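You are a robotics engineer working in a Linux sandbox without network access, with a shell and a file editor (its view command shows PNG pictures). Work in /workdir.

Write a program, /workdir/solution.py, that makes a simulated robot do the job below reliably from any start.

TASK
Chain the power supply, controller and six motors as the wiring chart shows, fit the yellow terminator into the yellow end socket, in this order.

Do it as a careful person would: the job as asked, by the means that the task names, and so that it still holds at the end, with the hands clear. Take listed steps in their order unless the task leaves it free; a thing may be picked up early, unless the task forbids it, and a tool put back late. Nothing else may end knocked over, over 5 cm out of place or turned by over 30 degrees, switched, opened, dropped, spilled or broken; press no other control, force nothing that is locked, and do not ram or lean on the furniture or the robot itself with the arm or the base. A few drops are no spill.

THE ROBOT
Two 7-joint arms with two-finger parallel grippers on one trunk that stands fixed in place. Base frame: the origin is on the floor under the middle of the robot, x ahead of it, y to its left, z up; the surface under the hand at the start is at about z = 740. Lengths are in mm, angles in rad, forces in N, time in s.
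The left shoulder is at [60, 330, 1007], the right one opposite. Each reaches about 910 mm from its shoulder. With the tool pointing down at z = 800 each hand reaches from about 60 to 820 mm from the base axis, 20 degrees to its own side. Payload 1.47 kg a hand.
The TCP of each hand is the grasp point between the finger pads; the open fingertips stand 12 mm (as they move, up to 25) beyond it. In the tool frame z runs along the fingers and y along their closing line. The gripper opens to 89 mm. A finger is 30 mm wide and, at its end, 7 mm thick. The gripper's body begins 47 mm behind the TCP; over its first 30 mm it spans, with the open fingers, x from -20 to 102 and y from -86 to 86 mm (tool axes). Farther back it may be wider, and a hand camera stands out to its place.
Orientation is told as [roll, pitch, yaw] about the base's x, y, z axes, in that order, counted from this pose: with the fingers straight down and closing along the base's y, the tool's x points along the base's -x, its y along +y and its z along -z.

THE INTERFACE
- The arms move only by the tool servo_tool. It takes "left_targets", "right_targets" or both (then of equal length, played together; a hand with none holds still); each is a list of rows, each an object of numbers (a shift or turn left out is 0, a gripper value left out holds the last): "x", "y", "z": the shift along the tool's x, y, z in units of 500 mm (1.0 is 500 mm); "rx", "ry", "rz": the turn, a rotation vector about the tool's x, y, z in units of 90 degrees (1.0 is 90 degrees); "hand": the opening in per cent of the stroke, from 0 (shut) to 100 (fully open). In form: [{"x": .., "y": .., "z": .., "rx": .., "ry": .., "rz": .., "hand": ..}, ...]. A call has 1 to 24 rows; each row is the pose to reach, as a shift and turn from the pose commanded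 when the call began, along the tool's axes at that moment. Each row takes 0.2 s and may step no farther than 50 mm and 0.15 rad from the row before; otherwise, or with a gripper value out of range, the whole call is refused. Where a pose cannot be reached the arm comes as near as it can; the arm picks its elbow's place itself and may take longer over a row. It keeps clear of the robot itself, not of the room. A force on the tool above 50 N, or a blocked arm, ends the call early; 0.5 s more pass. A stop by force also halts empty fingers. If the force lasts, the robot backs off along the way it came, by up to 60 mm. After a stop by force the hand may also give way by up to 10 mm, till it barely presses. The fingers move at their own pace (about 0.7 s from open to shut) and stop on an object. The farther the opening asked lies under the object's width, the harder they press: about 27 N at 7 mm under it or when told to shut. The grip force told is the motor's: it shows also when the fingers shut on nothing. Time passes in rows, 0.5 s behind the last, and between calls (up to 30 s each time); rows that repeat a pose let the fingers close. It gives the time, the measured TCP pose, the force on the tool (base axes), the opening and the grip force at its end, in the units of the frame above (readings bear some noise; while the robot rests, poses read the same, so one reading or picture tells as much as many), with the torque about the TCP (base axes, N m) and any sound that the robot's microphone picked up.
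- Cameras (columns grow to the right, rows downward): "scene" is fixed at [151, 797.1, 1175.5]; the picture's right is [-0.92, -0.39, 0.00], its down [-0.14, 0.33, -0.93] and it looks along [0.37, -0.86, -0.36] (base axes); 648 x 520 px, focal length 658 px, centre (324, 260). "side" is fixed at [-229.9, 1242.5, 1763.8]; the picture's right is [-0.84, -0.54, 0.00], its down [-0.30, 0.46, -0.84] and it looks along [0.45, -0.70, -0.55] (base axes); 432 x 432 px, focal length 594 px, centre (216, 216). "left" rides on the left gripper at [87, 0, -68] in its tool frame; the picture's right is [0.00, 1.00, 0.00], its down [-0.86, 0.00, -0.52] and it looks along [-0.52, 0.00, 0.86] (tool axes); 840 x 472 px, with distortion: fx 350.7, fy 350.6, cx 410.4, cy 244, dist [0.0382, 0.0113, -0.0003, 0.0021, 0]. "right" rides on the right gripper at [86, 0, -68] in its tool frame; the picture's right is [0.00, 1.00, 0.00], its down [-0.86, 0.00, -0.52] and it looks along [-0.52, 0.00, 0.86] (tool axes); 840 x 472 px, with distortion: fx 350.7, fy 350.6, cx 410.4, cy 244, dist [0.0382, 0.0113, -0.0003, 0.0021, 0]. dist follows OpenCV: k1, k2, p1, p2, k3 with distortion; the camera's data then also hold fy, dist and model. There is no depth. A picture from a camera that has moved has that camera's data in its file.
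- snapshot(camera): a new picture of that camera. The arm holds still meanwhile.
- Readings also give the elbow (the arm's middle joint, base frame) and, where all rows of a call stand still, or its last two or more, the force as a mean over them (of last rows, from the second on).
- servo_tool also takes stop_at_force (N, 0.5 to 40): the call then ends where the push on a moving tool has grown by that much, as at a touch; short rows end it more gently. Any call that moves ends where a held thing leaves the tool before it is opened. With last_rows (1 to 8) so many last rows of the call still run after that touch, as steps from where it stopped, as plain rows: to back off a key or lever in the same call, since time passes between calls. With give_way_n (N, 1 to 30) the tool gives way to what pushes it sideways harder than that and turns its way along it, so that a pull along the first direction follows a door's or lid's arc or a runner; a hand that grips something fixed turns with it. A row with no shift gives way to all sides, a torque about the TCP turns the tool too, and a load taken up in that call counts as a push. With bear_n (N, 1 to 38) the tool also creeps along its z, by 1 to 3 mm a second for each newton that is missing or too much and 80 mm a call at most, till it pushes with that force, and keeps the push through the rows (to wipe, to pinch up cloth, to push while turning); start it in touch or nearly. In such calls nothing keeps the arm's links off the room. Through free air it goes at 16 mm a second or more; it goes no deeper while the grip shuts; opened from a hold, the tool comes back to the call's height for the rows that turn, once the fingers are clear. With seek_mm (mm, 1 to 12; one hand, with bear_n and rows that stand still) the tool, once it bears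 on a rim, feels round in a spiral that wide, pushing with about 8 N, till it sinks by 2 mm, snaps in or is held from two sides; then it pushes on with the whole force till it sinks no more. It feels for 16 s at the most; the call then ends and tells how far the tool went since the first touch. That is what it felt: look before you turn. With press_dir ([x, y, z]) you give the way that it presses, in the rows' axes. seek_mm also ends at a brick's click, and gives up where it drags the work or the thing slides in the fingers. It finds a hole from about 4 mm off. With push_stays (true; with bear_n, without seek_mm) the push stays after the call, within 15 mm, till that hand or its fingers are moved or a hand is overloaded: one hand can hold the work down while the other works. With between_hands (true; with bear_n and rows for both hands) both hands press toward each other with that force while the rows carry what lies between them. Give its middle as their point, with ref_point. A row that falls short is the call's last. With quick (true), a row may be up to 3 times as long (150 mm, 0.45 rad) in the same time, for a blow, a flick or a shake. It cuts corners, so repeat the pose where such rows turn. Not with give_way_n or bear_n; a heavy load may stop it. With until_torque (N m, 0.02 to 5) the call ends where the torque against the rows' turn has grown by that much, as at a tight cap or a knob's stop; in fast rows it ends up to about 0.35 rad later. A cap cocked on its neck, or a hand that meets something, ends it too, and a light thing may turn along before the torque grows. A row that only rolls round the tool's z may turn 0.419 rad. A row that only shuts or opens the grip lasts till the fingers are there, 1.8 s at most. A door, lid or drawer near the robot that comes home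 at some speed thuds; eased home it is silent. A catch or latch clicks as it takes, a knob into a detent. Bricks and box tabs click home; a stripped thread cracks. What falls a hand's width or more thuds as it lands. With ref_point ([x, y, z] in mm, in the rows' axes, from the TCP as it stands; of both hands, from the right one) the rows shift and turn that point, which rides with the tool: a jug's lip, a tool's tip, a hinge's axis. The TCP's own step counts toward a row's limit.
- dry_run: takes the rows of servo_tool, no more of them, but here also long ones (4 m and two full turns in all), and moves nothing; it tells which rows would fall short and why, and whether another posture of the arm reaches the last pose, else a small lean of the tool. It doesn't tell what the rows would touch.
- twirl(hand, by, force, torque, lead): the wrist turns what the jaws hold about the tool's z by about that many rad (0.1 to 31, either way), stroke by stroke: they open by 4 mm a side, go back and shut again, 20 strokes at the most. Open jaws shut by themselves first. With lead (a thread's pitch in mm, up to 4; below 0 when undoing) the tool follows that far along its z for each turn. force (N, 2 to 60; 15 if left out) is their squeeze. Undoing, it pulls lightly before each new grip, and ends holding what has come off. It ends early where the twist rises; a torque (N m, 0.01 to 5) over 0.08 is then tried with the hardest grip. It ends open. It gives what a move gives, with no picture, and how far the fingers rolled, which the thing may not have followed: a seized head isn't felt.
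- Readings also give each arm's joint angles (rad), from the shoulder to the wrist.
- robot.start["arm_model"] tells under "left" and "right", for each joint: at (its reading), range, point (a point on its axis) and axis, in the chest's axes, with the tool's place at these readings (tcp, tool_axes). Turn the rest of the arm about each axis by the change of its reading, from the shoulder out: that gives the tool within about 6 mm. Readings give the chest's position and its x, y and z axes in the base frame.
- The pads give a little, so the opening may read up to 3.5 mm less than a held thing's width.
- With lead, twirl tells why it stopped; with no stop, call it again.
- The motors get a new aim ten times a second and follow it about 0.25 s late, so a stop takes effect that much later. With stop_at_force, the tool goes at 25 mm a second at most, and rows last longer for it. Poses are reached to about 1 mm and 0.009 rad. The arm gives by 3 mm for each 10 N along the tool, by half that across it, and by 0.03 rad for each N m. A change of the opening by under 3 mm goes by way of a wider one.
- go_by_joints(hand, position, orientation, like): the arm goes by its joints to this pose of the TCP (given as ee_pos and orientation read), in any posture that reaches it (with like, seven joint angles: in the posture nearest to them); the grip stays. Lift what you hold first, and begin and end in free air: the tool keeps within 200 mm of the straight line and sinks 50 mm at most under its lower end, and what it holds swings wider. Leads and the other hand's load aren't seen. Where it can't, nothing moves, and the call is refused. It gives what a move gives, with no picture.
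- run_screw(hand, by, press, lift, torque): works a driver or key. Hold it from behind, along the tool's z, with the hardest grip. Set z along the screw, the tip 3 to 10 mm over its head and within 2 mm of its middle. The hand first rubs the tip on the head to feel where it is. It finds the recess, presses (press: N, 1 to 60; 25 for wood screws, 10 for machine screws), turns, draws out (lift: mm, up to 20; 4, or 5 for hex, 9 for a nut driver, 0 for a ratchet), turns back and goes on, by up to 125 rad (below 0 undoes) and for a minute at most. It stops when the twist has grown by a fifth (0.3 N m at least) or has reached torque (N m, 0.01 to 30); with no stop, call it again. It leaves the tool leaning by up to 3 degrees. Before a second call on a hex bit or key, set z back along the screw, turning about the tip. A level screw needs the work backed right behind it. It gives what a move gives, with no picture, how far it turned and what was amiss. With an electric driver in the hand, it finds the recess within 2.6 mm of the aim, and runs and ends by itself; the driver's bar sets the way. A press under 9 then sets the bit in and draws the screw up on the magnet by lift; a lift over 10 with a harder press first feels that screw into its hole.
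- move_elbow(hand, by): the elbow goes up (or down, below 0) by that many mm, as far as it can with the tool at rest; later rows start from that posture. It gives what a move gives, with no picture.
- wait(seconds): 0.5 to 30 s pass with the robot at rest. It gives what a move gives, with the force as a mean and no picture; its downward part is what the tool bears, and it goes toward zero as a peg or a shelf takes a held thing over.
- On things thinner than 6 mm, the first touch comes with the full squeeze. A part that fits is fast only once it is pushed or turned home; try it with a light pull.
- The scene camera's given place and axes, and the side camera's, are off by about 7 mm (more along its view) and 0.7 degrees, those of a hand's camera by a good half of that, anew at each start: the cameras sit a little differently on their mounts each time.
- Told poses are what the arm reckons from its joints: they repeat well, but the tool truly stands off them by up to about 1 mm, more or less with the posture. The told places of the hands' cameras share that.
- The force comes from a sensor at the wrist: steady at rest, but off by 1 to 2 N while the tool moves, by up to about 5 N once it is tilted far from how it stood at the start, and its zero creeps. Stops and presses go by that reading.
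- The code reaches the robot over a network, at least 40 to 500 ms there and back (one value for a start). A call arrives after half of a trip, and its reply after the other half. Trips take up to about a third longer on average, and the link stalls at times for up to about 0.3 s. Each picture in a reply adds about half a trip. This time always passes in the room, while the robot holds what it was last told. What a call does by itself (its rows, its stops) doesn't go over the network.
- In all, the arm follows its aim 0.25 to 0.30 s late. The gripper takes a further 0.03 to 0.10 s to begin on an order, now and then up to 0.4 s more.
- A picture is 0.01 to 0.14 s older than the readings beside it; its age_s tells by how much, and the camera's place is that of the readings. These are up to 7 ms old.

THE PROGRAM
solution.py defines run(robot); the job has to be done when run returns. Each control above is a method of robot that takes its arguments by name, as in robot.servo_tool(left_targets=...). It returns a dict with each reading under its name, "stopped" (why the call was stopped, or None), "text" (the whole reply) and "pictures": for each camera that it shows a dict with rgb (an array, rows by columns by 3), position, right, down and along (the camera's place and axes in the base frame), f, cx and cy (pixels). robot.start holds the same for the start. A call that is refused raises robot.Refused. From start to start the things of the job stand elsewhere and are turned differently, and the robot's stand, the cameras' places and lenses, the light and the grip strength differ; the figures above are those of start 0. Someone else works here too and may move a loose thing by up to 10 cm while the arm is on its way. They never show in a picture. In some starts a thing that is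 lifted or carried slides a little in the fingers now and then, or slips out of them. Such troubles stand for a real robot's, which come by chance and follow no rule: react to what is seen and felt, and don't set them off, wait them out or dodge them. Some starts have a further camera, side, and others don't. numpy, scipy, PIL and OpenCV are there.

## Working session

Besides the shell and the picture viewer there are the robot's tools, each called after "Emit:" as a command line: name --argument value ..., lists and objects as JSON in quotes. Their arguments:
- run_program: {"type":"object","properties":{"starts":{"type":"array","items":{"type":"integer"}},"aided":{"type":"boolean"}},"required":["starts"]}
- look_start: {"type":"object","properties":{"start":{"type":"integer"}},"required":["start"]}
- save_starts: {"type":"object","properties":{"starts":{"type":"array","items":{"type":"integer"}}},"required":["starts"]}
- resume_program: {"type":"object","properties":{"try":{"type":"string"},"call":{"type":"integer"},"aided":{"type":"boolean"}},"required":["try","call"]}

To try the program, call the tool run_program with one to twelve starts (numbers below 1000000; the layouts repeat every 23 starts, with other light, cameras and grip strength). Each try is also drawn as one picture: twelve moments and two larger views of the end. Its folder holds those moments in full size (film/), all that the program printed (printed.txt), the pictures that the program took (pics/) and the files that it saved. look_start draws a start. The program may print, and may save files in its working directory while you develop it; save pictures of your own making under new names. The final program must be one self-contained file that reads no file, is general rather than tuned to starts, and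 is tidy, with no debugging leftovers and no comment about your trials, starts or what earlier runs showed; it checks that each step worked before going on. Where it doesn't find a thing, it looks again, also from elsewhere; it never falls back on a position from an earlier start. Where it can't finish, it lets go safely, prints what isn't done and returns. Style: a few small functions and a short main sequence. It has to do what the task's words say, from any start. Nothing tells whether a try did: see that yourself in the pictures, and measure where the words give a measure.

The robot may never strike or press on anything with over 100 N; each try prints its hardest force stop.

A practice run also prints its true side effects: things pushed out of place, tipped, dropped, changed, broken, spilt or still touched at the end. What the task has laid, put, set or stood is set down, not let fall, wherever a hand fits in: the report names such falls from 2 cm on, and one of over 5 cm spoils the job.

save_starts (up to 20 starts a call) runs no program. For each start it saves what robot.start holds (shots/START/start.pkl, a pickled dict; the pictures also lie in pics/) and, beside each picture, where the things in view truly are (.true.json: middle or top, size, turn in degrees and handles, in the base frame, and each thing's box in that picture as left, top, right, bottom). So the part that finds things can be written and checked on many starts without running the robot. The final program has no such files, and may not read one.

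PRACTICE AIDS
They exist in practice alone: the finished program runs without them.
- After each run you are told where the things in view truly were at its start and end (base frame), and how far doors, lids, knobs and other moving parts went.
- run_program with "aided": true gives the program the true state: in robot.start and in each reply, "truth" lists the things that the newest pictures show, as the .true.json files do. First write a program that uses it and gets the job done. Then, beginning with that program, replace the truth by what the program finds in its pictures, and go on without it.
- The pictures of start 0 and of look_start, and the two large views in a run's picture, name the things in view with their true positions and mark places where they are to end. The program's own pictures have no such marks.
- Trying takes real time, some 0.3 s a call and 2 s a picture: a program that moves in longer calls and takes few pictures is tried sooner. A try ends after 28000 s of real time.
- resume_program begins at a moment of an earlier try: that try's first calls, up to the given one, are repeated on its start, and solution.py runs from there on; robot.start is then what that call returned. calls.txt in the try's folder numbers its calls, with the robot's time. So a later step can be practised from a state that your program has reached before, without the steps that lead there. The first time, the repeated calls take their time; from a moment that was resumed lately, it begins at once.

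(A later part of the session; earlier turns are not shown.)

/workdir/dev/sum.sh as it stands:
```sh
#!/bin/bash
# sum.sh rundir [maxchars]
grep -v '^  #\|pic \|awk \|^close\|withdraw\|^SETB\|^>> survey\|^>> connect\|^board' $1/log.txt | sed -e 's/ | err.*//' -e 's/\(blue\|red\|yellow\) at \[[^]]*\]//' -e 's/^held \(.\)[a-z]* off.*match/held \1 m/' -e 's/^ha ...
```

Emit:
run_program --starts '[17,15,12,19,5,4,0,6]'

```text
start 17: the program ran to its end; ended at 522 s after 234 calls; force stops 0; side effects: none; picture: runs/019_start17/film.png
truly, at the start (base frame, mm): red lead middle [685.0, 307.0, 743.0]; red plug middle [584.0, 358.0, 746.0], turned -117.0 degrees; red plug middle [785.0, 256.0, 746.0], turned -117.0 degrees; blue lead middle [606.0, 258.0, 743.0]; blue plug middle [495.0, 253.0, 746.0], turned -87.0 degrees; blue plug middle [717.0, 264.0, 746.0], turned -87.0 degrees; blue lead middle [605.0, 223.0, 743.0]; blue plug middle [494.0, 217.0, 746.0], turned -87.0 degrees; blue plug middle [717.0, 228.0, 746.0], turned -87.0 degrees; blue lead middle [656.0, 167.0, 743.0]; blue plug middle [546.0, 149.0, 746.0], turned -81.0 degrees; blue plug middle [766.0, 185.0, 746.0], turned -81.0 degrees; blue lead middle [720.0, -300.0, 743.0]; blue plug middle [610.0, -319.0, 746.0], turned -79.0 degrees; blue plug middle [831.0, -284.0, 746.0], turned -81.0 degrees; blue lead middle [595.0, -296.0, 747.0]
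truly, at the end (base frame, mm): red lead middle [685.0, 307.0, 743.0]; red plug middle [584.0, 358.0, 746.0], turned -117.0 degrees; red plug middle [785.0, 256.0, 746.0], turned -117.0 degrees; blue lead middle [606.0, 258.0, 743.0]; blue plug middle [495.0, 253.0, 746.0], turned -87.0 degrees; blue plug middle [717.0, 264.0, 746.0], turned -87.0 degrees; blue lead middle [606.0, 219.0, 743.0]; blue plug middle [495.0, 213.0, 746.0], turned -92.0 degrees; blue plug middle [717.0, 228.0, 746.0], turned -87.0 degrees; blue lead middle [656.0, 167.0, 743.0]; blue plug middle [547.0, 143.0, 746.0], turned -77.0 degrees; blue plug middle [766.0, 185.0, 746.0], turned -81.0 degrees; blue lead middle [717.0, -300.0, 743.0]; blue plug middle [607.0, -316.0, 746.0], turned -82.0 degrees; blue plug middle [828.0, -285.0, 746.0], turned -81.0 degrees; blue lead middle [635.0, -196.0, 848.0]
Setback in connect: no way was seen to take the hanging plug
Setback in connect: no way was seen to take the hanging plug

start 15: the program ran to its end; ended at 399 s after 171 calls; force stops 0; side effects: none; picture: runs/019_start15/film.png
truly, at the start (base frame, mm): red lead middle [477.0, 302.0, 743.0]; red plug middle [371.0, 266.0, 746.0], turned -72.0 degrees; red plug middle [584.0, 336.0, 746.0], turned -72.0 degrees; blue lead middle [337.0, 227.0, 743.0]; blue plug middle [226.0, 216.0, 746.0], turned -84.0 degrees; blue plug middle [448.0, 237.0, 746.0], turned -84.0 degrees; blue lead middle [431.0, 180.0, 743.0]; blue plug middle [321.0, 160.0, 746.0], turned -80.0 degrees; blue plug middle [541.0, 199.0, 746.0], turned -80.0 degrees; blue lead middle [511.0, 143.0, 743.0]; blue plug middle [404.0, 113.0, 746.0], turned -74.0 degrees; blue plug middle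 [618.0, 173.0, 746.0], turned -74.0 degrees; blue lead middle [506.0, -373.0, 743.0]; blue plug middle [401.0, -337.0, 746.0], turned -109.0 degrees; blue plug middle [612.0, -409.0, 746.0], turned -109.0 degrees; blue lead middle [451.0, -436.0, 743.0]
truly, at the end (base frame, mm): red lead middle [394.0, 36.0, 813.0]; red plug middle [347.0, 32.0, 793.0], turned 180.0 degrees; red plug middle [437.0, 33.0, 793.0], turned -179.0 degrees; blue lead middle [337.0, 227.0, 743.0]; blue plug middle [226.0, 216.0, 746.0], turned -84.0 degrees; blue plug middle [448.0, 237.0, 746.0], turned -84.0 degrees; blue lead middle [431.0, 180.0, 743.0]; blue plug middle [321.0, 160.0, 746.0], turned -80.0 degrees; blue plug middle [541.0, 199.0, 746.0], turned -80.0 degrees; blue lead middle [511.0, 143.0, 743.0]; blue plug middle [404.0, 113.0, 746.0], turned -74.0 degrees; blue plug middle [618.0, 173.0, 746.0], turned -74.0 degrees; blue lead middle [506.0, -373.0, 743.0]; blue plug middle [401.0, -337.0, 746.0], turned -109.0 degrees; blue plug middle [612.0, -409.0, 746.0], turned -109.0 degrees; blue lead middle [451.0, -436.0, 743.0]
Setback in connect: the plug slipped out of the right hand

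start 12: the program ran to its end; ended at 370 s after 159 calls; force stops 1, the hardest at 61 N; side effects: none; picture: runs/019_start12/film.png
truly, at the start (base frame, mm): red lead middle [495.0, 408.0, 743.0]; red plug middle [383.0, 420.0, 746.0], turned -96.0 degrees; red plug middle [607.0, 395.0, 746.0], turned -96.0 degrees; blue lead middle [465.0, 355.0, 743.0]; blue plug middle [354.0, 370.0, 746.0], turned -98.0 degrees; blue plug middle [575.0, 339.0, 746.0], turned -98.0 degrees; blue lead middle [457.0, 305.0, 743.0]; blue plug middle [349.0, 329.0, 746.0], turned -102.0 degrees; blue plug middle [566.0, 281.0, 746.0], turned -102.0 degrees; blue lead middle [374.0, 300.0, 743.0]; blue plug middle [274.0, 349.0, 746.0], turned -116.0 degrees; blue plug middle [474.0, 251.0, 746.0], turned -116.0 degrees; blue lead middle [384.0, -189.0, 743.0]; blue plug middle [272.0, -188.0, 746.0], turned -91.0 degrees; blue plug middle [495.0, -192.0, 746.0], turned -91.0 degrees; blue lead middle [352.0, -281.0, 743.0]
truly, at the end (base frame, mm): red lead middle [390.0, 192.0, 815.0]; red plug middle [347.0, 182.0, 794.0], turned -180.0 degrees; red plug middle [437.0, 182.0, 793.0], turned -180.0 degrees; blue lead middle [465.0, 355.0, 743.0]; blue plug middle [354.0, 370.0, 746.0], turned -98.0 degrees; blue plug middle [575.0, 339.0, 746.0], turned -98.0 degrees; blue lead middle [457.0, 305.0, 743.0]; blue plug middle [349.0, 329.0, 746.0], turned -102.0 degrees; blue plug middle [566.0, 281.0, 746.0], turned -102.0 degrees; blue lead middle [374.0, 300.0, 743.0]; blue plug middle [274.0, 349.0, 746.0], turned -116.0 degrees; blue plug middle [474.0, 251.0, 746.0], turned -116.0 degrees; blue lead middle [384.0, -189.0, 743.0]; blue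 plug middle [272.0, -188.0, 746.0], turned -91.0 degrees; blue plug middle [495.0, -192.0, 746.0], turned -91.0 degrees; blue lead middle [352.0, -281.0, 743.0]
Setback in connect: the plug slipped out of the left hand
Setback in connect: the plug slipped out of the right hand

start 19: the program ran to its end; ended at 393 s after 167 calls; force stops 0; side effects: none; picture: runs/019_start19/film.png
truly, at the start (base frame, mm): red lead middle [403.0, 491.0, 743.0]; red plug middle [298.0, 450.0, 746.0], turned -69.0 degrees; red plug middle [508.0, 532.0, 746.0], turned -69.0 degrees; blue lead middle [535.0, 435.0, 743.0]; blue plug middle [428.0, 407.0, 746.0], turned -75.0 degrees; blue plug middle [643.0, 463.0, 746.0], turned -75.0 degrees; blue lead middle [477.0, 391.0, 743.0]; blue plug middle [367.0, 369.0, 746.0], turned -79.0 degrees; blue plug middle [586.0, 411.0, 746.0], turned -79.0 degrees; blue lead middle [400.0, 340.0, 743.0]; blue plug middle [291.0, 364.0, 746.0], turned -102.0 degrees; blue plug middle [508.0, 316.0, 746.0], turned -102.0 degrees; blue lead middle [396.0, -155.0, 745.0]; blue plug middle [284.0, -150.0, 746.0], turned -94.0 degrees; blue plug middle [507.0, -153.0, 747.0], turned -85.0 degrees; blue lead middle [502.0, -174.0, 743.0]
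truly, at the end (base frame, mm): red lead middle [403.0, 491.0, 743.0]; red plug middle [298.0, 450.0, 746.0], turned -69.0 degrees; red plug middle [508.0, 532.0, 746.0], turned -69.0 degrees; blue lead middle [535.0, 435.0, 743.0]; blue plug middle [428.0, 407.0, 746.0], turned -75.0 degrees; blue plug middle [643.0, 463.0, 746.0], turned -75.0 degrees; blue lead middle [477.0, 391.0, 743.0]; blue plug middle [367.0, 369.0, 746.0], turned -79.0 degrees; blue plug middle [586.0, 411.0, 746.0], turned -79.0 degrees; blue lead middle [400.0, 340.0, 743.0]; blue plug middle [291.0, 364.0, 746.0], turned -102.0 degrees; blue plug middle [508.0, 316.0, 746.0], turned -102.0 degrees; blue lead middle [497.0, 66.0, 830.0]; blue plug middle [487.0, 108.0, 794.0], turned 1.0 degrees; blue plug middle [487.0, 52.0, 793.0], turned 1.0 degrees; blue lead middle [502.0, -175.0, 743.0]
Setback in connect: the plug slipped out of the right hand
Setback in connect: the plug slipped out of the left hand

start 5: the program ran to its end; ended at 385 s after 171 calls; force stops 0; side effects: none; picture: runs/019_start5/film.png
truly, at the start (base frame, mm): red lead middle [610.0, 415.0, 743.0]; red plug middle [498.0, 403.0, 746.0], turned -84.0 degrees; red plug middle [722.0, 425.0, 746.0], turned -84.0 degrees; blue lead middle [682.0, 347.0, 743.0]; blue plug middle [571.0, 339.0, 746.0], turned -86.0 degrees; blue plug middle [793.0, 355.0, 746.0], turned -86.0 degrees; blue lead middle [579.0, 264.0, 743.0]; blue plug middle [468.0, 278.0, 746.0], turned -97.0 degrees; blue plug middle [690.0, 249.0, 746.0], turned -97.0 degrees; blue lead middle [581.0, 186.0, 743.0]; blue plug middle [470.0, 171.0, 746.0], turned -82.0 degrees; blue plug middle [691.0, 201.0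, 746.0], turned -82.0 degrees; blue lead middle [685.0, -294.0, 743.0]; blue plug middle [581.0, -256.0, 746.0], turned -110.0 degrees; blue plug middle [790.0, -332.0, 746.0], turned -110.0 degrees; blue lead middle [550.0, -312.0, 743.0]
truly, at the end (base frame, mm): red lead middle [610.0, 415.0, 743.0]; red plug middle [498.0, 403.0, 746.0], turned -84.0 degrees; red plug middle [722.0, 425.0, 746.0], turned -84.0 degrees; blue lead middle [682.0, 347.0, 743.0]; blue plug middle [571.0, 339.0, 746.0], turned -86.0 degrees; blue plug middle [793.0, 355.0, 746.0], turned -86.0 degrees; blue lead middle [579.0, 264.0, 743.0]; blue plug middle [468.0, 278.0, 746.0], turned -97.0 degrees; blue plug middle [690.0, 249.0, 746.0], turned -97.0 degrees; blue lead middle [581.0, 186.0, 743.0]; blue plug middle [470.0, 171.0, 746.0], turned -82.0 degrees; blue plug middle [691.0, 201.0, 746.0], turned -82.0 degrees; blue lead middle [685.0, -294.0, 743.0]; blue plug middle [581.0, -256.0, 746.0], turned -110.0 degrees; blue plug middle [790.0, -332.0, 746.0], turned -110.0 degrees; blue lead middle [531.0, 79.0, 849.0]
Setback in connect: the plug slipped out of the left hand
Setback in connect: the plug slipped out of the right hand

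start 4: the program ran to its end; ended at 364 s after 151 calls; force stops 0; side effects: none; picture: runs/019_start4/film.png
truly, at the start (base frame, mm): red lead middle [542.0, 313.0, 743.0]; red plug middle [437.0, 355.0, 746.0], turned -112.0 degrees; red plug middle [646.0, 270.0, 746.0], turned -112.0 degrees; blue lead middle [513.0, 203.0, 743.0]; blue plug middle [403.0, 187.0, 746.0], turned -82.0 degrees; blue plug middle [624.0, 218.0, 746.0], turned -82.0 degrees; blue lead middle [394.0, 289.0, 743.0]; blue plug middle [289.0, 328.0, 746.0], turned -110.0 degrees; blue plug middle [498.0, 250.0, 746.0], turned -110.0 degrees; blue lead middle [398.0, 217.0, 743.0]; blue plug middle [287.0, 227.0, 746.0], turned -96.0 degrees; blue plug middle [509.0, 206.0, 749.0], turned -96.0 degrees; blue lead middle [522.0, -283.0, 745.0]; blue plug middle [410.0, -280.0, 747.0], turned -89.0 degrees; blue plug middle [633.0, -292.0, 746.0], turned -94.0 degrees; blue lead middle [401.0, -270.0, 743.0]
truly, at the end (base frame, mm): red lead middle [542.0, 313.0, 743.0]; red plug middle [437.0, 355.0, 746.0], turned -112.0 degrees; red plug middle [646.0, 270.0, 746.0], turned -112.0 degrees; blue lead middle [393.0, 78.0, 811.0]; blue plug middle [397.0, 98.0, 794.0], turned -179.0 degrees; blue plug middle [397.0, 42.0, 794.0], turned -180.0 degrees; blue lead middle [394.0, 289.0, 743.0]; blue plug middle [289.0, 328.0, 746.0], turned -110.0 degrees; blue plug middle [498.0, 250.0, 746.0], turned -110.0 degrees; blue lead middle [398.0, 218.0, 743.0]; blue plug middle [287.0, 227.0, 746.0], turned -96.0 degrees; blue plug middle [510.0, 214.0, 746.0], turned -91.0 degrees; blue lead middle [522.0, -283.0, 745.0]; blue plug middle [410.0, -280.0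, 747.0], turned -89.0 degrees; blue plug middle [633.0, -292.0, 746.0], turned -94.0 degrees; blue lead middle [401.0, -270.0, 743.0]
Setback in connect: the blue plug is no longer where it lay
Setback in connect: the plug slipped out of the right hand

start 0: the program ran to its end; ended at 230 s after 114 calls; force stops 0; side effects: none; picture: runs/019_start0/film.png
truly, at the start (base frame, mm): red lead middle [529.0, 323.0, 743.0]; red plug middle [417.0, 313.0, 746.0], turned -85.0 degrees; red plug middle [641.0, 333.0, 746.0], turned -85.0 degrees; blue lead middle [383.0, 193.0, 743.0]; blue plug middle [286.0, 248.0, 746.0], turned -120.0 degrees; blue plug middle [478.0, 134.0, 746.0], turned -124.0 degrees; blue lead middle [526.0, 259.0, 743.0]; blue plug middle [419.0, 225.0, 746.0], turned -73.0 degrees; blue plug middle [632.0, 291.0, 746.0], turned -73.0 degrees; blue lead middle [477.0, 160.0, 743.0]; blue plug middle [369.0, 179.0, 746.0], turned -110.0 degrees; blue plug middle [588.0, 164.0, 746.0], turned -82.0 degrees; blue lead middle [520.0, -308.0, 743.0]; blue plug middle [411.0, -285.0, 746.0], turned -100.0 degrees; blue plug middle [630.0, -329.0, 746.0], turned -97.0 degrees; blue lead middle [531.0, -311.0, 744.0]
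truly, at the end (base frame, mm): red lead middle [529.0, 323.0, 743.0]; red plug middle [417.0, 313.0, 746.0], turned -85.0 degrees; red plug middle [641.0, 333.0, 746.0], turned -85.0 degrees; blue lead middle [383.0, 193.0, 743.0]; blue plug middle [286.0, 248.0, 746.0], turned -120.0 degrees; blue plug middle [478.0, 134.0, 746.0], turned -124.0 degrees; blue lead middle [526.0, 259.0, 743.0]; blue plug middle [419.0, 225.0, 746.0], turned -73.0 degrees; blue plug middle [632.0, 291.0, 746.0], turned -73.0 degrees; blue lead middle [477.0, 160.0, 743.0]; blue plug middle [369.0, 179.0, 746.0], turned -110.0 degrees; blue plug middle [588.0, 164.0, 746.0], turned -82.0 degrees; blue lead middle [520.0, -308.0, 743.0]; blue plug middle [411.0, -285.0, 746.0], turned -100.0 degrees; blue plug middle [630.0, -329.0, 746.0], turned -97.0 degrees; blue lead middle [531.0, -311.0, 744.0]
Setback in connect: the plug slipped out of the right hand

start 6: the program ran to its end; ended at 263 s after 113 calls; force stops 0; side effects: bus lead5 a on the floor; picture: runs/019_start6/film.png
truly, at the start (base frame, mm): red lead middle [500.0, 427.0, 743.0]; red plug middle [389.0, 409.0, 746.0], turned -81.0 degrees; red plug middle [611.0, 444.0, 746.0], turned -81.0 degrees; blue lead middle [625.0, 412.0, 743.0]; blue plug middle [516.0, 389.0, 746.0], turned -79.0 degrees; blue plug middle [734.0, 433.0, 746.0], turned -79.0 degrees; blue lead middle [614.0, 315.0, 743.0]; blue plug middle [517.0, 260.0, 746.0], turned -60.0 degrees; blue plug middle [716.0, 359.0, 746.0], turned -71.0 degrees; blue lead middle [532.0, 284.0, 743.0]; blue plug middle [432.0, 335.0, 746.0], turned -116.0 degrees; blue plug middle [630.0, 232.0, 746.0], turned -117.0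 degrees; blue lead middle [680.0, -179.0, 743.0]; blue plug middle [573.0, -210.0, 746.0], turned -74.0 degrees; blue plug middle [787.0, -150.0, 746.0], turned -74.0 degrees; blue lead middle [572.0, -257.0, 744.0]
truly, at the end (base frame, mm): red lead middle [500.0, 427.0, 743.0]; red plug middle [389.0, 409.0, 746.0], turned -81.0 degrees; red plug middle [611.0, 444.0, 746.0], turned -81.0 degrees; blue lead middle [625.0, 412.0, 743.0]; blue plug middle [516.0, 389.0, 746.0], turned -79.0 degrees; blue plug middle [734.0, 433.0, 746.0], turned -79.0 degrees; blue lead middle [614.0, 315.0, 743.0]; blue plug middle [517.0, 260.0, 746.0], turned -60.0 degrees; blue plug middle [716.0, 359.0, 746.0], turned -71.0 degrees; blue lead middle [532.0, 284.0, 743.0]; blue plug middle [432.0, 335.0, 746.0], turned -116.0 degrees; blue plug middle [630.0, 232.0, 746.0], turned -117.0 degrees; blue lead middle [680.0, -179.0, 743.0]; blue plug middle [573.0, -210.0, 746.0], turned -74.0 degrees; blue plug middle [787.0, -150.0, 746.0], turned -74.0 degrees; blue lead middle [214.0, -21.0, 48.0]
Setback in connect: the plug slipped out of the right hand
```

```bash
cd /workdir; sed -i "s/-e 's\/take_hanging\/take\/'/-e 's\/take_hanging\/take\/' -e 's\/^hang \\\\[[^]]*\\\\]\/\&\/' -e 's\/\\\\([0-9]\\\\)\\\\.[0-9]*\\\\([] ]\\\\)\/\\\\1\\\\2\/g' -e 's\/the plug slipped out of the\/slip\/'/" dev/sum.sh; for s in 17 15 12 19 5 4 0 6; do echo "== $s"; dev/sum.sh runs/019_start$s 1700; done
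```

```text
== 17
KEY (5, 1); pick_up #28; hang_lead right #36; take left #39;hang [3 7 5] m 95;SKEW [83 0 0] h90;hang [-2 2 0] m 93;SKEW [-7 -2 0] h180;PLAN e0 m14;held l m 97; put_down right #62; hang_lead left #68; take right #70;hang [19 7 2] m 91;SKEW [67 8 -4] h-180;hang [ 1 6 -20] m 93;SKEW [69 8 -6] h-200;!! no way was seen to take the hanging plug; hang_lead left #90; take right #92;hang [16 12 -0] m 90;SKEW [73 9 -5] h-180;hang [ 1 4 -18] m 92;SKEW [66 8 -6] h-200;!! no way was seen to take the hanging plug; let_go #109; hang_lead left #111; pick_up #119; hang_lead left #127; take right #130;hang [-17 0 24 ] m 93;SKEW [ -7 -20 38] h90;PLAN e2 m18;held r m 94; put_down left #140; hang_lead right #146; take left #148;hang [-17 -15 5] m 96;SKEW [ 61 3 -11] h-90;hang [-5 1 1] m 93;SKEW [-9 -5 9] h30;PLAN e0 m30;held l m 95; bring 6 IN #172; plug_in right blue 6 IN #176;held r m 95;SEEK right [ 0 0 -1] snap; plug_in left blue 5 OUT #185;held l m 97;FAULT ['plug_in', 2, 1, 'left'] left;SEEK left [0 0 2] snap; terminate 6 OUT #196; take_terminator #196; pick_up yellow #196; plug_in right yellow 6 OUT #222;held r m 89;SEEK right [ 1 -0 -2] snap; let_go #231;

== 15
KEY (0, 0); pick_up #27; hang_lead left #36; take right #39;hang [-0 -6 2] m 89;SKEW [-2 1 1] h-90;PLAN e0 m31;held r m 97; put_down left #50; hang_lead right #56; take left #58;hang [-1 -6 -0] m 93;SKEW [-1 9 -1] h-90;PLAN e0 m24;held l m 96; bring 24V OUT #70;FAULT ['bring', 1, 3, 'right'] right;!! slip right hand; hang_lead left #77; take right #79;hang [40 26 11] m 81;SKEW [-55 19 -60] h-180;hang [ 9 15 -24] m 93;SKEW [ 22 -19 61] h70;PLAN e4 m9;held r m 97; bring 24V OUT #106; plug_in right red 24V OUT #110;held r m 94;SEEK right [ 0 4 -3] snap; plug_in left red CTRL IN #119;held l m 90;SEEK left [ 1 0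 -0] snap; terminate 6 OUT #129; take_terminator #129; pick_up yellow #129; plug_in right yellow 6 OUT #159;held r m 79;SEEK right [ 0 0 -1] snap; let_go #168;

== 12
KEY (0, 3); pick_up #21; hang_lead left #29; take right #34;hang [ 0 -2 -0] m 88;SKEW [-2 0 1] h-90;PLAN e0 m31;held r m 97; put_down left #45; hang_lead right #51; take left #54;hang [-3 -5 0 ] m 96;SKEW [ 1 9 -1] h-90;PLAN e0 m26;held l m 95; bring 24V OUT #66;FAULT ['bring', 1, 3, 'left'] left;!! slip left hand; hang_lead right #78; take left #81;hang [-10 -20 -9] m 96;SKEW [10 8 8] h-90;PLAN e1 m18;held l m 96; bring 24V OUT #94; plug_in right red 24V OUT #98;held r m 97;FAULT ['plug_in', 1, 1, 'right'] right;!! slip right hand; hang_lead left #107; take right #109;hang [41 37 11] m 81;SKEW [-33 22 -56] h-180;hang [ 6 7 -12] m 71;SKEW [ 11 -21 59] h40;PLAN e3 m19;held r m 97; bring 24V OUT #134; plug_in right red 24V OUT #138;held r m 96;SEEK right [ 0 4 -3] snap; plug_in left red CTRL IN #147;held l m 92;SEEK left [ 2 0 -8] snap; let_go #157;

== 19
KEY (1, 4); pick_up #22; hang_lead right #30; take left #33;hang [1 8 0] m 94;SKEW [-5 2 -2] h90;PLAN e0 m48;held l m 95; put_down right #46; hang_lead left #52; take right #54;hang [ 0 6 -2] m 95;SKEW [2 0 8] h-180;PLAN e0 m37;held r m 97; bring 2 OUT #66;FAULT ['bring', 1, 4, 'right'] right;!! slip right hand; hang_lead left #77; take right #79;hang [27 12 5] m 91;SKEW [ 3 -25 -4] h-180;hang [ -8 5 -18] m 89;SKEW [ 13 -25 -7] h-180;PLAN e1 m15;held r m 97; bring 2 OUT #100;FAULT ['bring', 2, 2, 'left'] left;!! slip left hand; hang_lead right #106; take left #108;hang [-35 -35 20] m 95;SKEW [56 27 29] h-90;hang [-5 -2 -0] m 96;SKEW [53 27 26] h-100;hang [ 0 -0 -0] m 94;SKEW [46 28 25] h-110;PLAN e2 m18;held l m 93; bring 2 OUT #143; plug_in right blue 2 OUT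 #147;held r m 97;SEEK right [ 0 -0 -0] snap; plug_in left blue 3 IN #156;held l m 85;SEEK left [-0 -0 -0] snap; let_go #165;

== 5
KEY (4, 2); pick_up #28; hang_lead right #36; take left #39;hang [0 4 0] m 94;SKEW [-5 3 -1] h90;PLAN e0 m48;held l m 92; put_down right #50; hang_lead left #56; take right #58;hang [ 3 0 -1 ] m 94;SKEW [3 1 8] h-180;PLAN e0 m43;held r m 97; bring 1 IN #69;FAULT ['bring', 1, 3, 'left'] left;!! slip left hand; hang_lead right #79; take left #81;hang [ -6 -10 0] m 93;SKEW [ 7 38 0] h-90;hang [-5 -5 -0] m 93;SKEW [17 40 -1] h-80;PLAN e2 m10;held l m 97; bring 1 IN #102; plug_in right blue 1 IN #107;held r m 97;FAULT ['plug_in', 1, 1, 'right'] right;!! slip right hand; hang_lead left #116; take right #119;hang [18 9 16 ] m 86;SKEW [ 15 -18 48] h-180;hang [ -1 5 -21] m 94;SKEW [ 16 -19 50] h-200;hang [-2 0 0] m 89;SKEW [ 14 -20 49] h-200;PLAN e2 m18;held r m 97; bring 1 IN #147; plug_in right blue 1 IN #151;held r m 93;SEEK right [-0 0 -1] snap; plug_in left blue CTRL OUT #160;held l m 95;SEEK left [-2 0 -1] snap; let_go #169;

== 4
KEY (1, 2); pick_up #21;!! the blue plug is no longer where it lay; pick_up #32; hang_lead left #41; take right #44;hang [-0 -3 -5] m 91;SKEW [ 1 -1 4] h-90;PLAN e0 m52;held r m 97; put_down left #55; hang_lead right #62; take left #64;hang [-1 -3 2] m 93;SKEW [-1 5 0] h-90;PLAN e0 m20;held l m 96; bring 1 IN #76;FAULT ['bring', 1, 4, 'right'] right;!! slip right hand; hang_lead left #87; take right #89;hang [34 18 8] m 84;SKEW [ 88 -11 50] h-179;hang [ 2 18 -21 ] m 84;SKEW [ 12 -10 59] h90;hang [ 2 2 -0] m 85;SKEW [ 0 -11 59] h80;PLAN e3 m16;held r m 97; bring 1 IN #126; plug_in right blue 1 IN #130;held r m 97;SEEK right [0 0 0 ] snap; plug_in left blue CTRL OUT #139;held l m 88;SEEK left [ 0 -0 -0] snap; let_go #149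;

== 0
KEY (1, 1); pick_up #22; hang_lead right #31; take left #35;hang [0 6 2] m 94;SKEW [-6 2 0] h90;PLAN e0 m51;held l m 95; put_down right #47; hang_lead left #54; take right #56;hang [ 3 1 -1] m 95;SKEW [3 0 8] h-180;PLAN e0 m43;held r m 96; bring 5 IN #69;FAULT ['bring', 1, 2, 'right'] right;!! slip right hand; hang_lead left #75; take right #77;hang [13 8 -3] m 89;SKEW [ 7 -1 8] h-180;PLAN e0 m26;held r m 97; bring 5 IN #88; plug_in right blue 5 IN #92;held r m 97;SEEK right [-0 -1 -0] snap; plug_in left blue 4 OUT #101;held l m 98;FAULT ['plug_in', 2, 1, 'left'] left;SEEK left [-1 0 3 ] snap; let_go #112;

== 6
KEY (3, 3); pick_up #26; hang_lead right #34;FAULT ['hang_lead', 1, 2, 'left'] right;!! slip right hand; pick_up #41; hang_lead right #51; take left #54;hang [ -1 5 -15] m 94;SKEW [-4 2 0] h90;PLAN e0 m56;held l m 96; put_down right #68; hang_lead left #74; take right #76;hang [ 1 1 -0] m 92;SKEW [ 1 -2 -2] h-180;PLAN e0 m19;held r m 93; bring 2 IN #87;FAULT ['bring', 1, 2, 'right'] right; plug_in right blue 2 IN #93;held r m 85;SEEK right [ 0 -0 -3] snap; plug_in left blue 1 OUT #102;held l m 92;SEEK left [-3 -0 1] snap; let_go #111;
```

```bash
cd /workdir; ls; ls src dev runs | head -120; wc -l src/*.py; cat src/a_geom.py
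```

```text
dev
pics
runs
shots
solution.py
src
start0
v
dev:
base.py
cam.py
e1.py
e2.py
e3.py
e4.py
e5.py
e6.py
hang.py
kin.py
mont.py
plan.py
reach.py
regress.py
sum.sh
t_hang.py
t_ov.py

runs:
003_start0
004_start0
005_start0
006_start0
007_start0
008_start1
008_start10
008_start2
008_start3
008_start4
008_start5
008_start6
008_start7
008_start8
008_start9
009_start0
009_start12
009_start15
009_start17
009_start19
010_start0
011_start0
011_start15
011_start17
011_start19
012_start0
013_start0
014_start0
015_start0
015_start12
015_start15
015_start17
015_start19
015_start5
016_start0
016_start12
016_start15
016_start17
016_start19
016_start5
017_start12
017_start15
017_start17
017_start19
017_start4
017_start5
018_start12
018_start15
018_start17
018_start19
018_start4
018_start5
019_start0
019_start12
019_start15
019_start17
019_start19
019_start4
019_start5
019_start6

src:
a_geom.py
b_see.py
b_see_v4.py
c_rig.py
d_job.py
d_job_v1.py
d_job_v2.py
d_job_v3.py
d_job_v4.py
dbg.py
e7.py
e8.py
e9.py
mk.sh
x_fault.py
x_test.py
   111 src/a_geom.py
   238 src/b_see.py
   223 src/b_see_v4.py
    96 src/c_rig.py
   477 src/d_job.py
   322 src/d_job_v1.py
   377 src/d_job_v2.py
   460 src/d_job_v3.py
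   435 src/d_job_v4.py
    90 src/dbg.py
    32 src/e7.py
     7 src/e8.py
    19 src/e9.py
    20 src/x_fault.py
    19 src/x_test.py
  2926 total
"""Wire the motor bus: seven leads in chain order, then the terminator."""
from collections import namedtuple
from contextlib import suppress
from itertools import product

import cv2
import numpy as np
from scipy.optimize import least_squares
from scipy.spatial.transform import Rotation

LEFT, RIGHT = "left", "right"
OTHER = {LEFT: RIGHT, RIGHT: LEFT}
SIDE = {LEFT: 1, RIGHT: -1}
X, Y, Z = np.eye(3)
DOWN = np.diag([-1.0, 1.0, -1.0])
STROKE = 88.8
SHOULDER = {hand: np.array([60.0, 330.0 * side]) for hand, side in SIDE.items()}
SHOULDER_HEIGHT = 1007.0
WRIST = (0.0, 0.0, -247.0)
EASY_POSTURE = [0.0, -0.4, 0.0, 2.1, 0.0, 1.4, 0.0]

# Board frame: origin in the supply's socket, x away from the robot, y to its left, z up.
TABLE, MODULE_TOP = 740.0, 785.0
SOCKETS = {
    "24V OUT": (0, 0), "CTRL IN": (-90, 0), "CTRL OUT": (-90, -34),
    "1 IN": (-90, -90), "1 OUT": (-90, -124), "2 IN": (0, -90), "2 OUT": (0, -124),
    "3 IN": (0, -180), "3 OUT": (0, -214), "4 IN": (-90, -180), "4 OUT": (-90, -214),
    "5 IN": (-90, -270), "5 OUT": (-90, -304), "6 IN": (0, -270), "6 OUT": (0, -304),
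}
MARKED = {"24V OUT": "red", "CTRL IN": "red", "6 OUT": "yellow"}
# The chart's links: the lead's colour, the socket that the right hand plugs, the one that the left hand plugs
# after it, and where the left hand waits meanwhile (from the first socket).
Link = namedtuple("Link", "colour first second waiting")
CHAIN = [
    Link("red", "24V OUT", "CTRL IN", (-140, -10)), Link("blue", "1 IN", "CTRL OUT", (-85, 85)),
    Link("blue", "2 IN", "1 OUT", (-140, -44)), Link("blue", "2 OUT", "3 IN", (-135, -50)),
    Link("blue", "3 OUT", "4 IN", (-140, 24)), Link("blue", "5 IN", "4 OUT", (-85, 85)),
    Link("blue", "6 IN", "5 OUT", (-140, -10)),
]

# Plug frame: origin on the body's front face, z toward the tip, y across its width.
THICK, WIDE = 12.0, 16.0
LONG = {"red": 22.0, "blue": 20.0, "yellow": 22.0}
TONGUE = (2.5, 5.0, 4.0)  # half sizes
PAD_HALF, PAD_END = 15.0, 25.0
LEAN = 35.0
HEADING = {LEFT: 180.0, RIGHT: 270.0}
# Balls (x, y, z, radius) that cover a hand and its camera, in the tool's frame.
HAND = np.array([(0, 0, 8, 22), (0, 0, -25, 28), (0, 35, -65, 28), (0, -35, -65, 28), (-40, 0, -97, 20), (0, 0, -110, 45),
                 (0, 0, -160, 45), (0, 0, -210, 55), (0, 0, -260, 60), (90, 0, -76, 25), (62, 0, -105, 18)])


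class Setback(Exception):
    """A step did not work out."""


class Slip(Setback):
    """A plug left the fingers."""


class OutOfReach(Setback):
    """An arm could not go where it was asked to."""


# ---------------------------------------------------------------- geometry

def pose(position, axes=np.eye(3)):
    matrix = np.eye(4)
    matrix[:3, :3], matrix[:3, 3] = axes, position
    return matrix


def turn(axis, degrees):
    return Rotation.from_rotvec(np.radians(degrees) * axis).as_matrix()


def nudge(six):
    """The pose given by a shift (mm) and a rotation vector (rad)."""
    return pose(six[:3], Rotation.from_rotvec(six[3:]).as_matrix())


def carry(frame, points):
    return np.asarray(points, float) @ frame[:3, :3].T + frame[:3, 3]


def shifted(frame, shift):
    return pose(frame[:3, 3] + shift, frame[:3, :3])


def facing(heading, lean=0.0):
    """Tool axes with the camera's side toward `heading` and the hand leaning to that side."""
    return turn(Z, heading - 180) @ DOWN @ turn(Y, -lean)


def heading_of(frame):
    return np.degrees(np.arctan2(frame[1, 1], frame[0, 1])) + 90


def wrapped(angle, middle=0.0, period=360.0):
    return (angle - middle + period / 2) % period - period / 2 + middle


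def angle_of(frame):
    return np.degrees(Rotation.from_matrix(frame[:3, :3]).magnitude())


def outward(hand, point):
    """The heading from that hand's shoulder to a point."""
    return np.degrees(np.arctan2(*(point[:2] - SHOULDER[hand])[::-1]))
```

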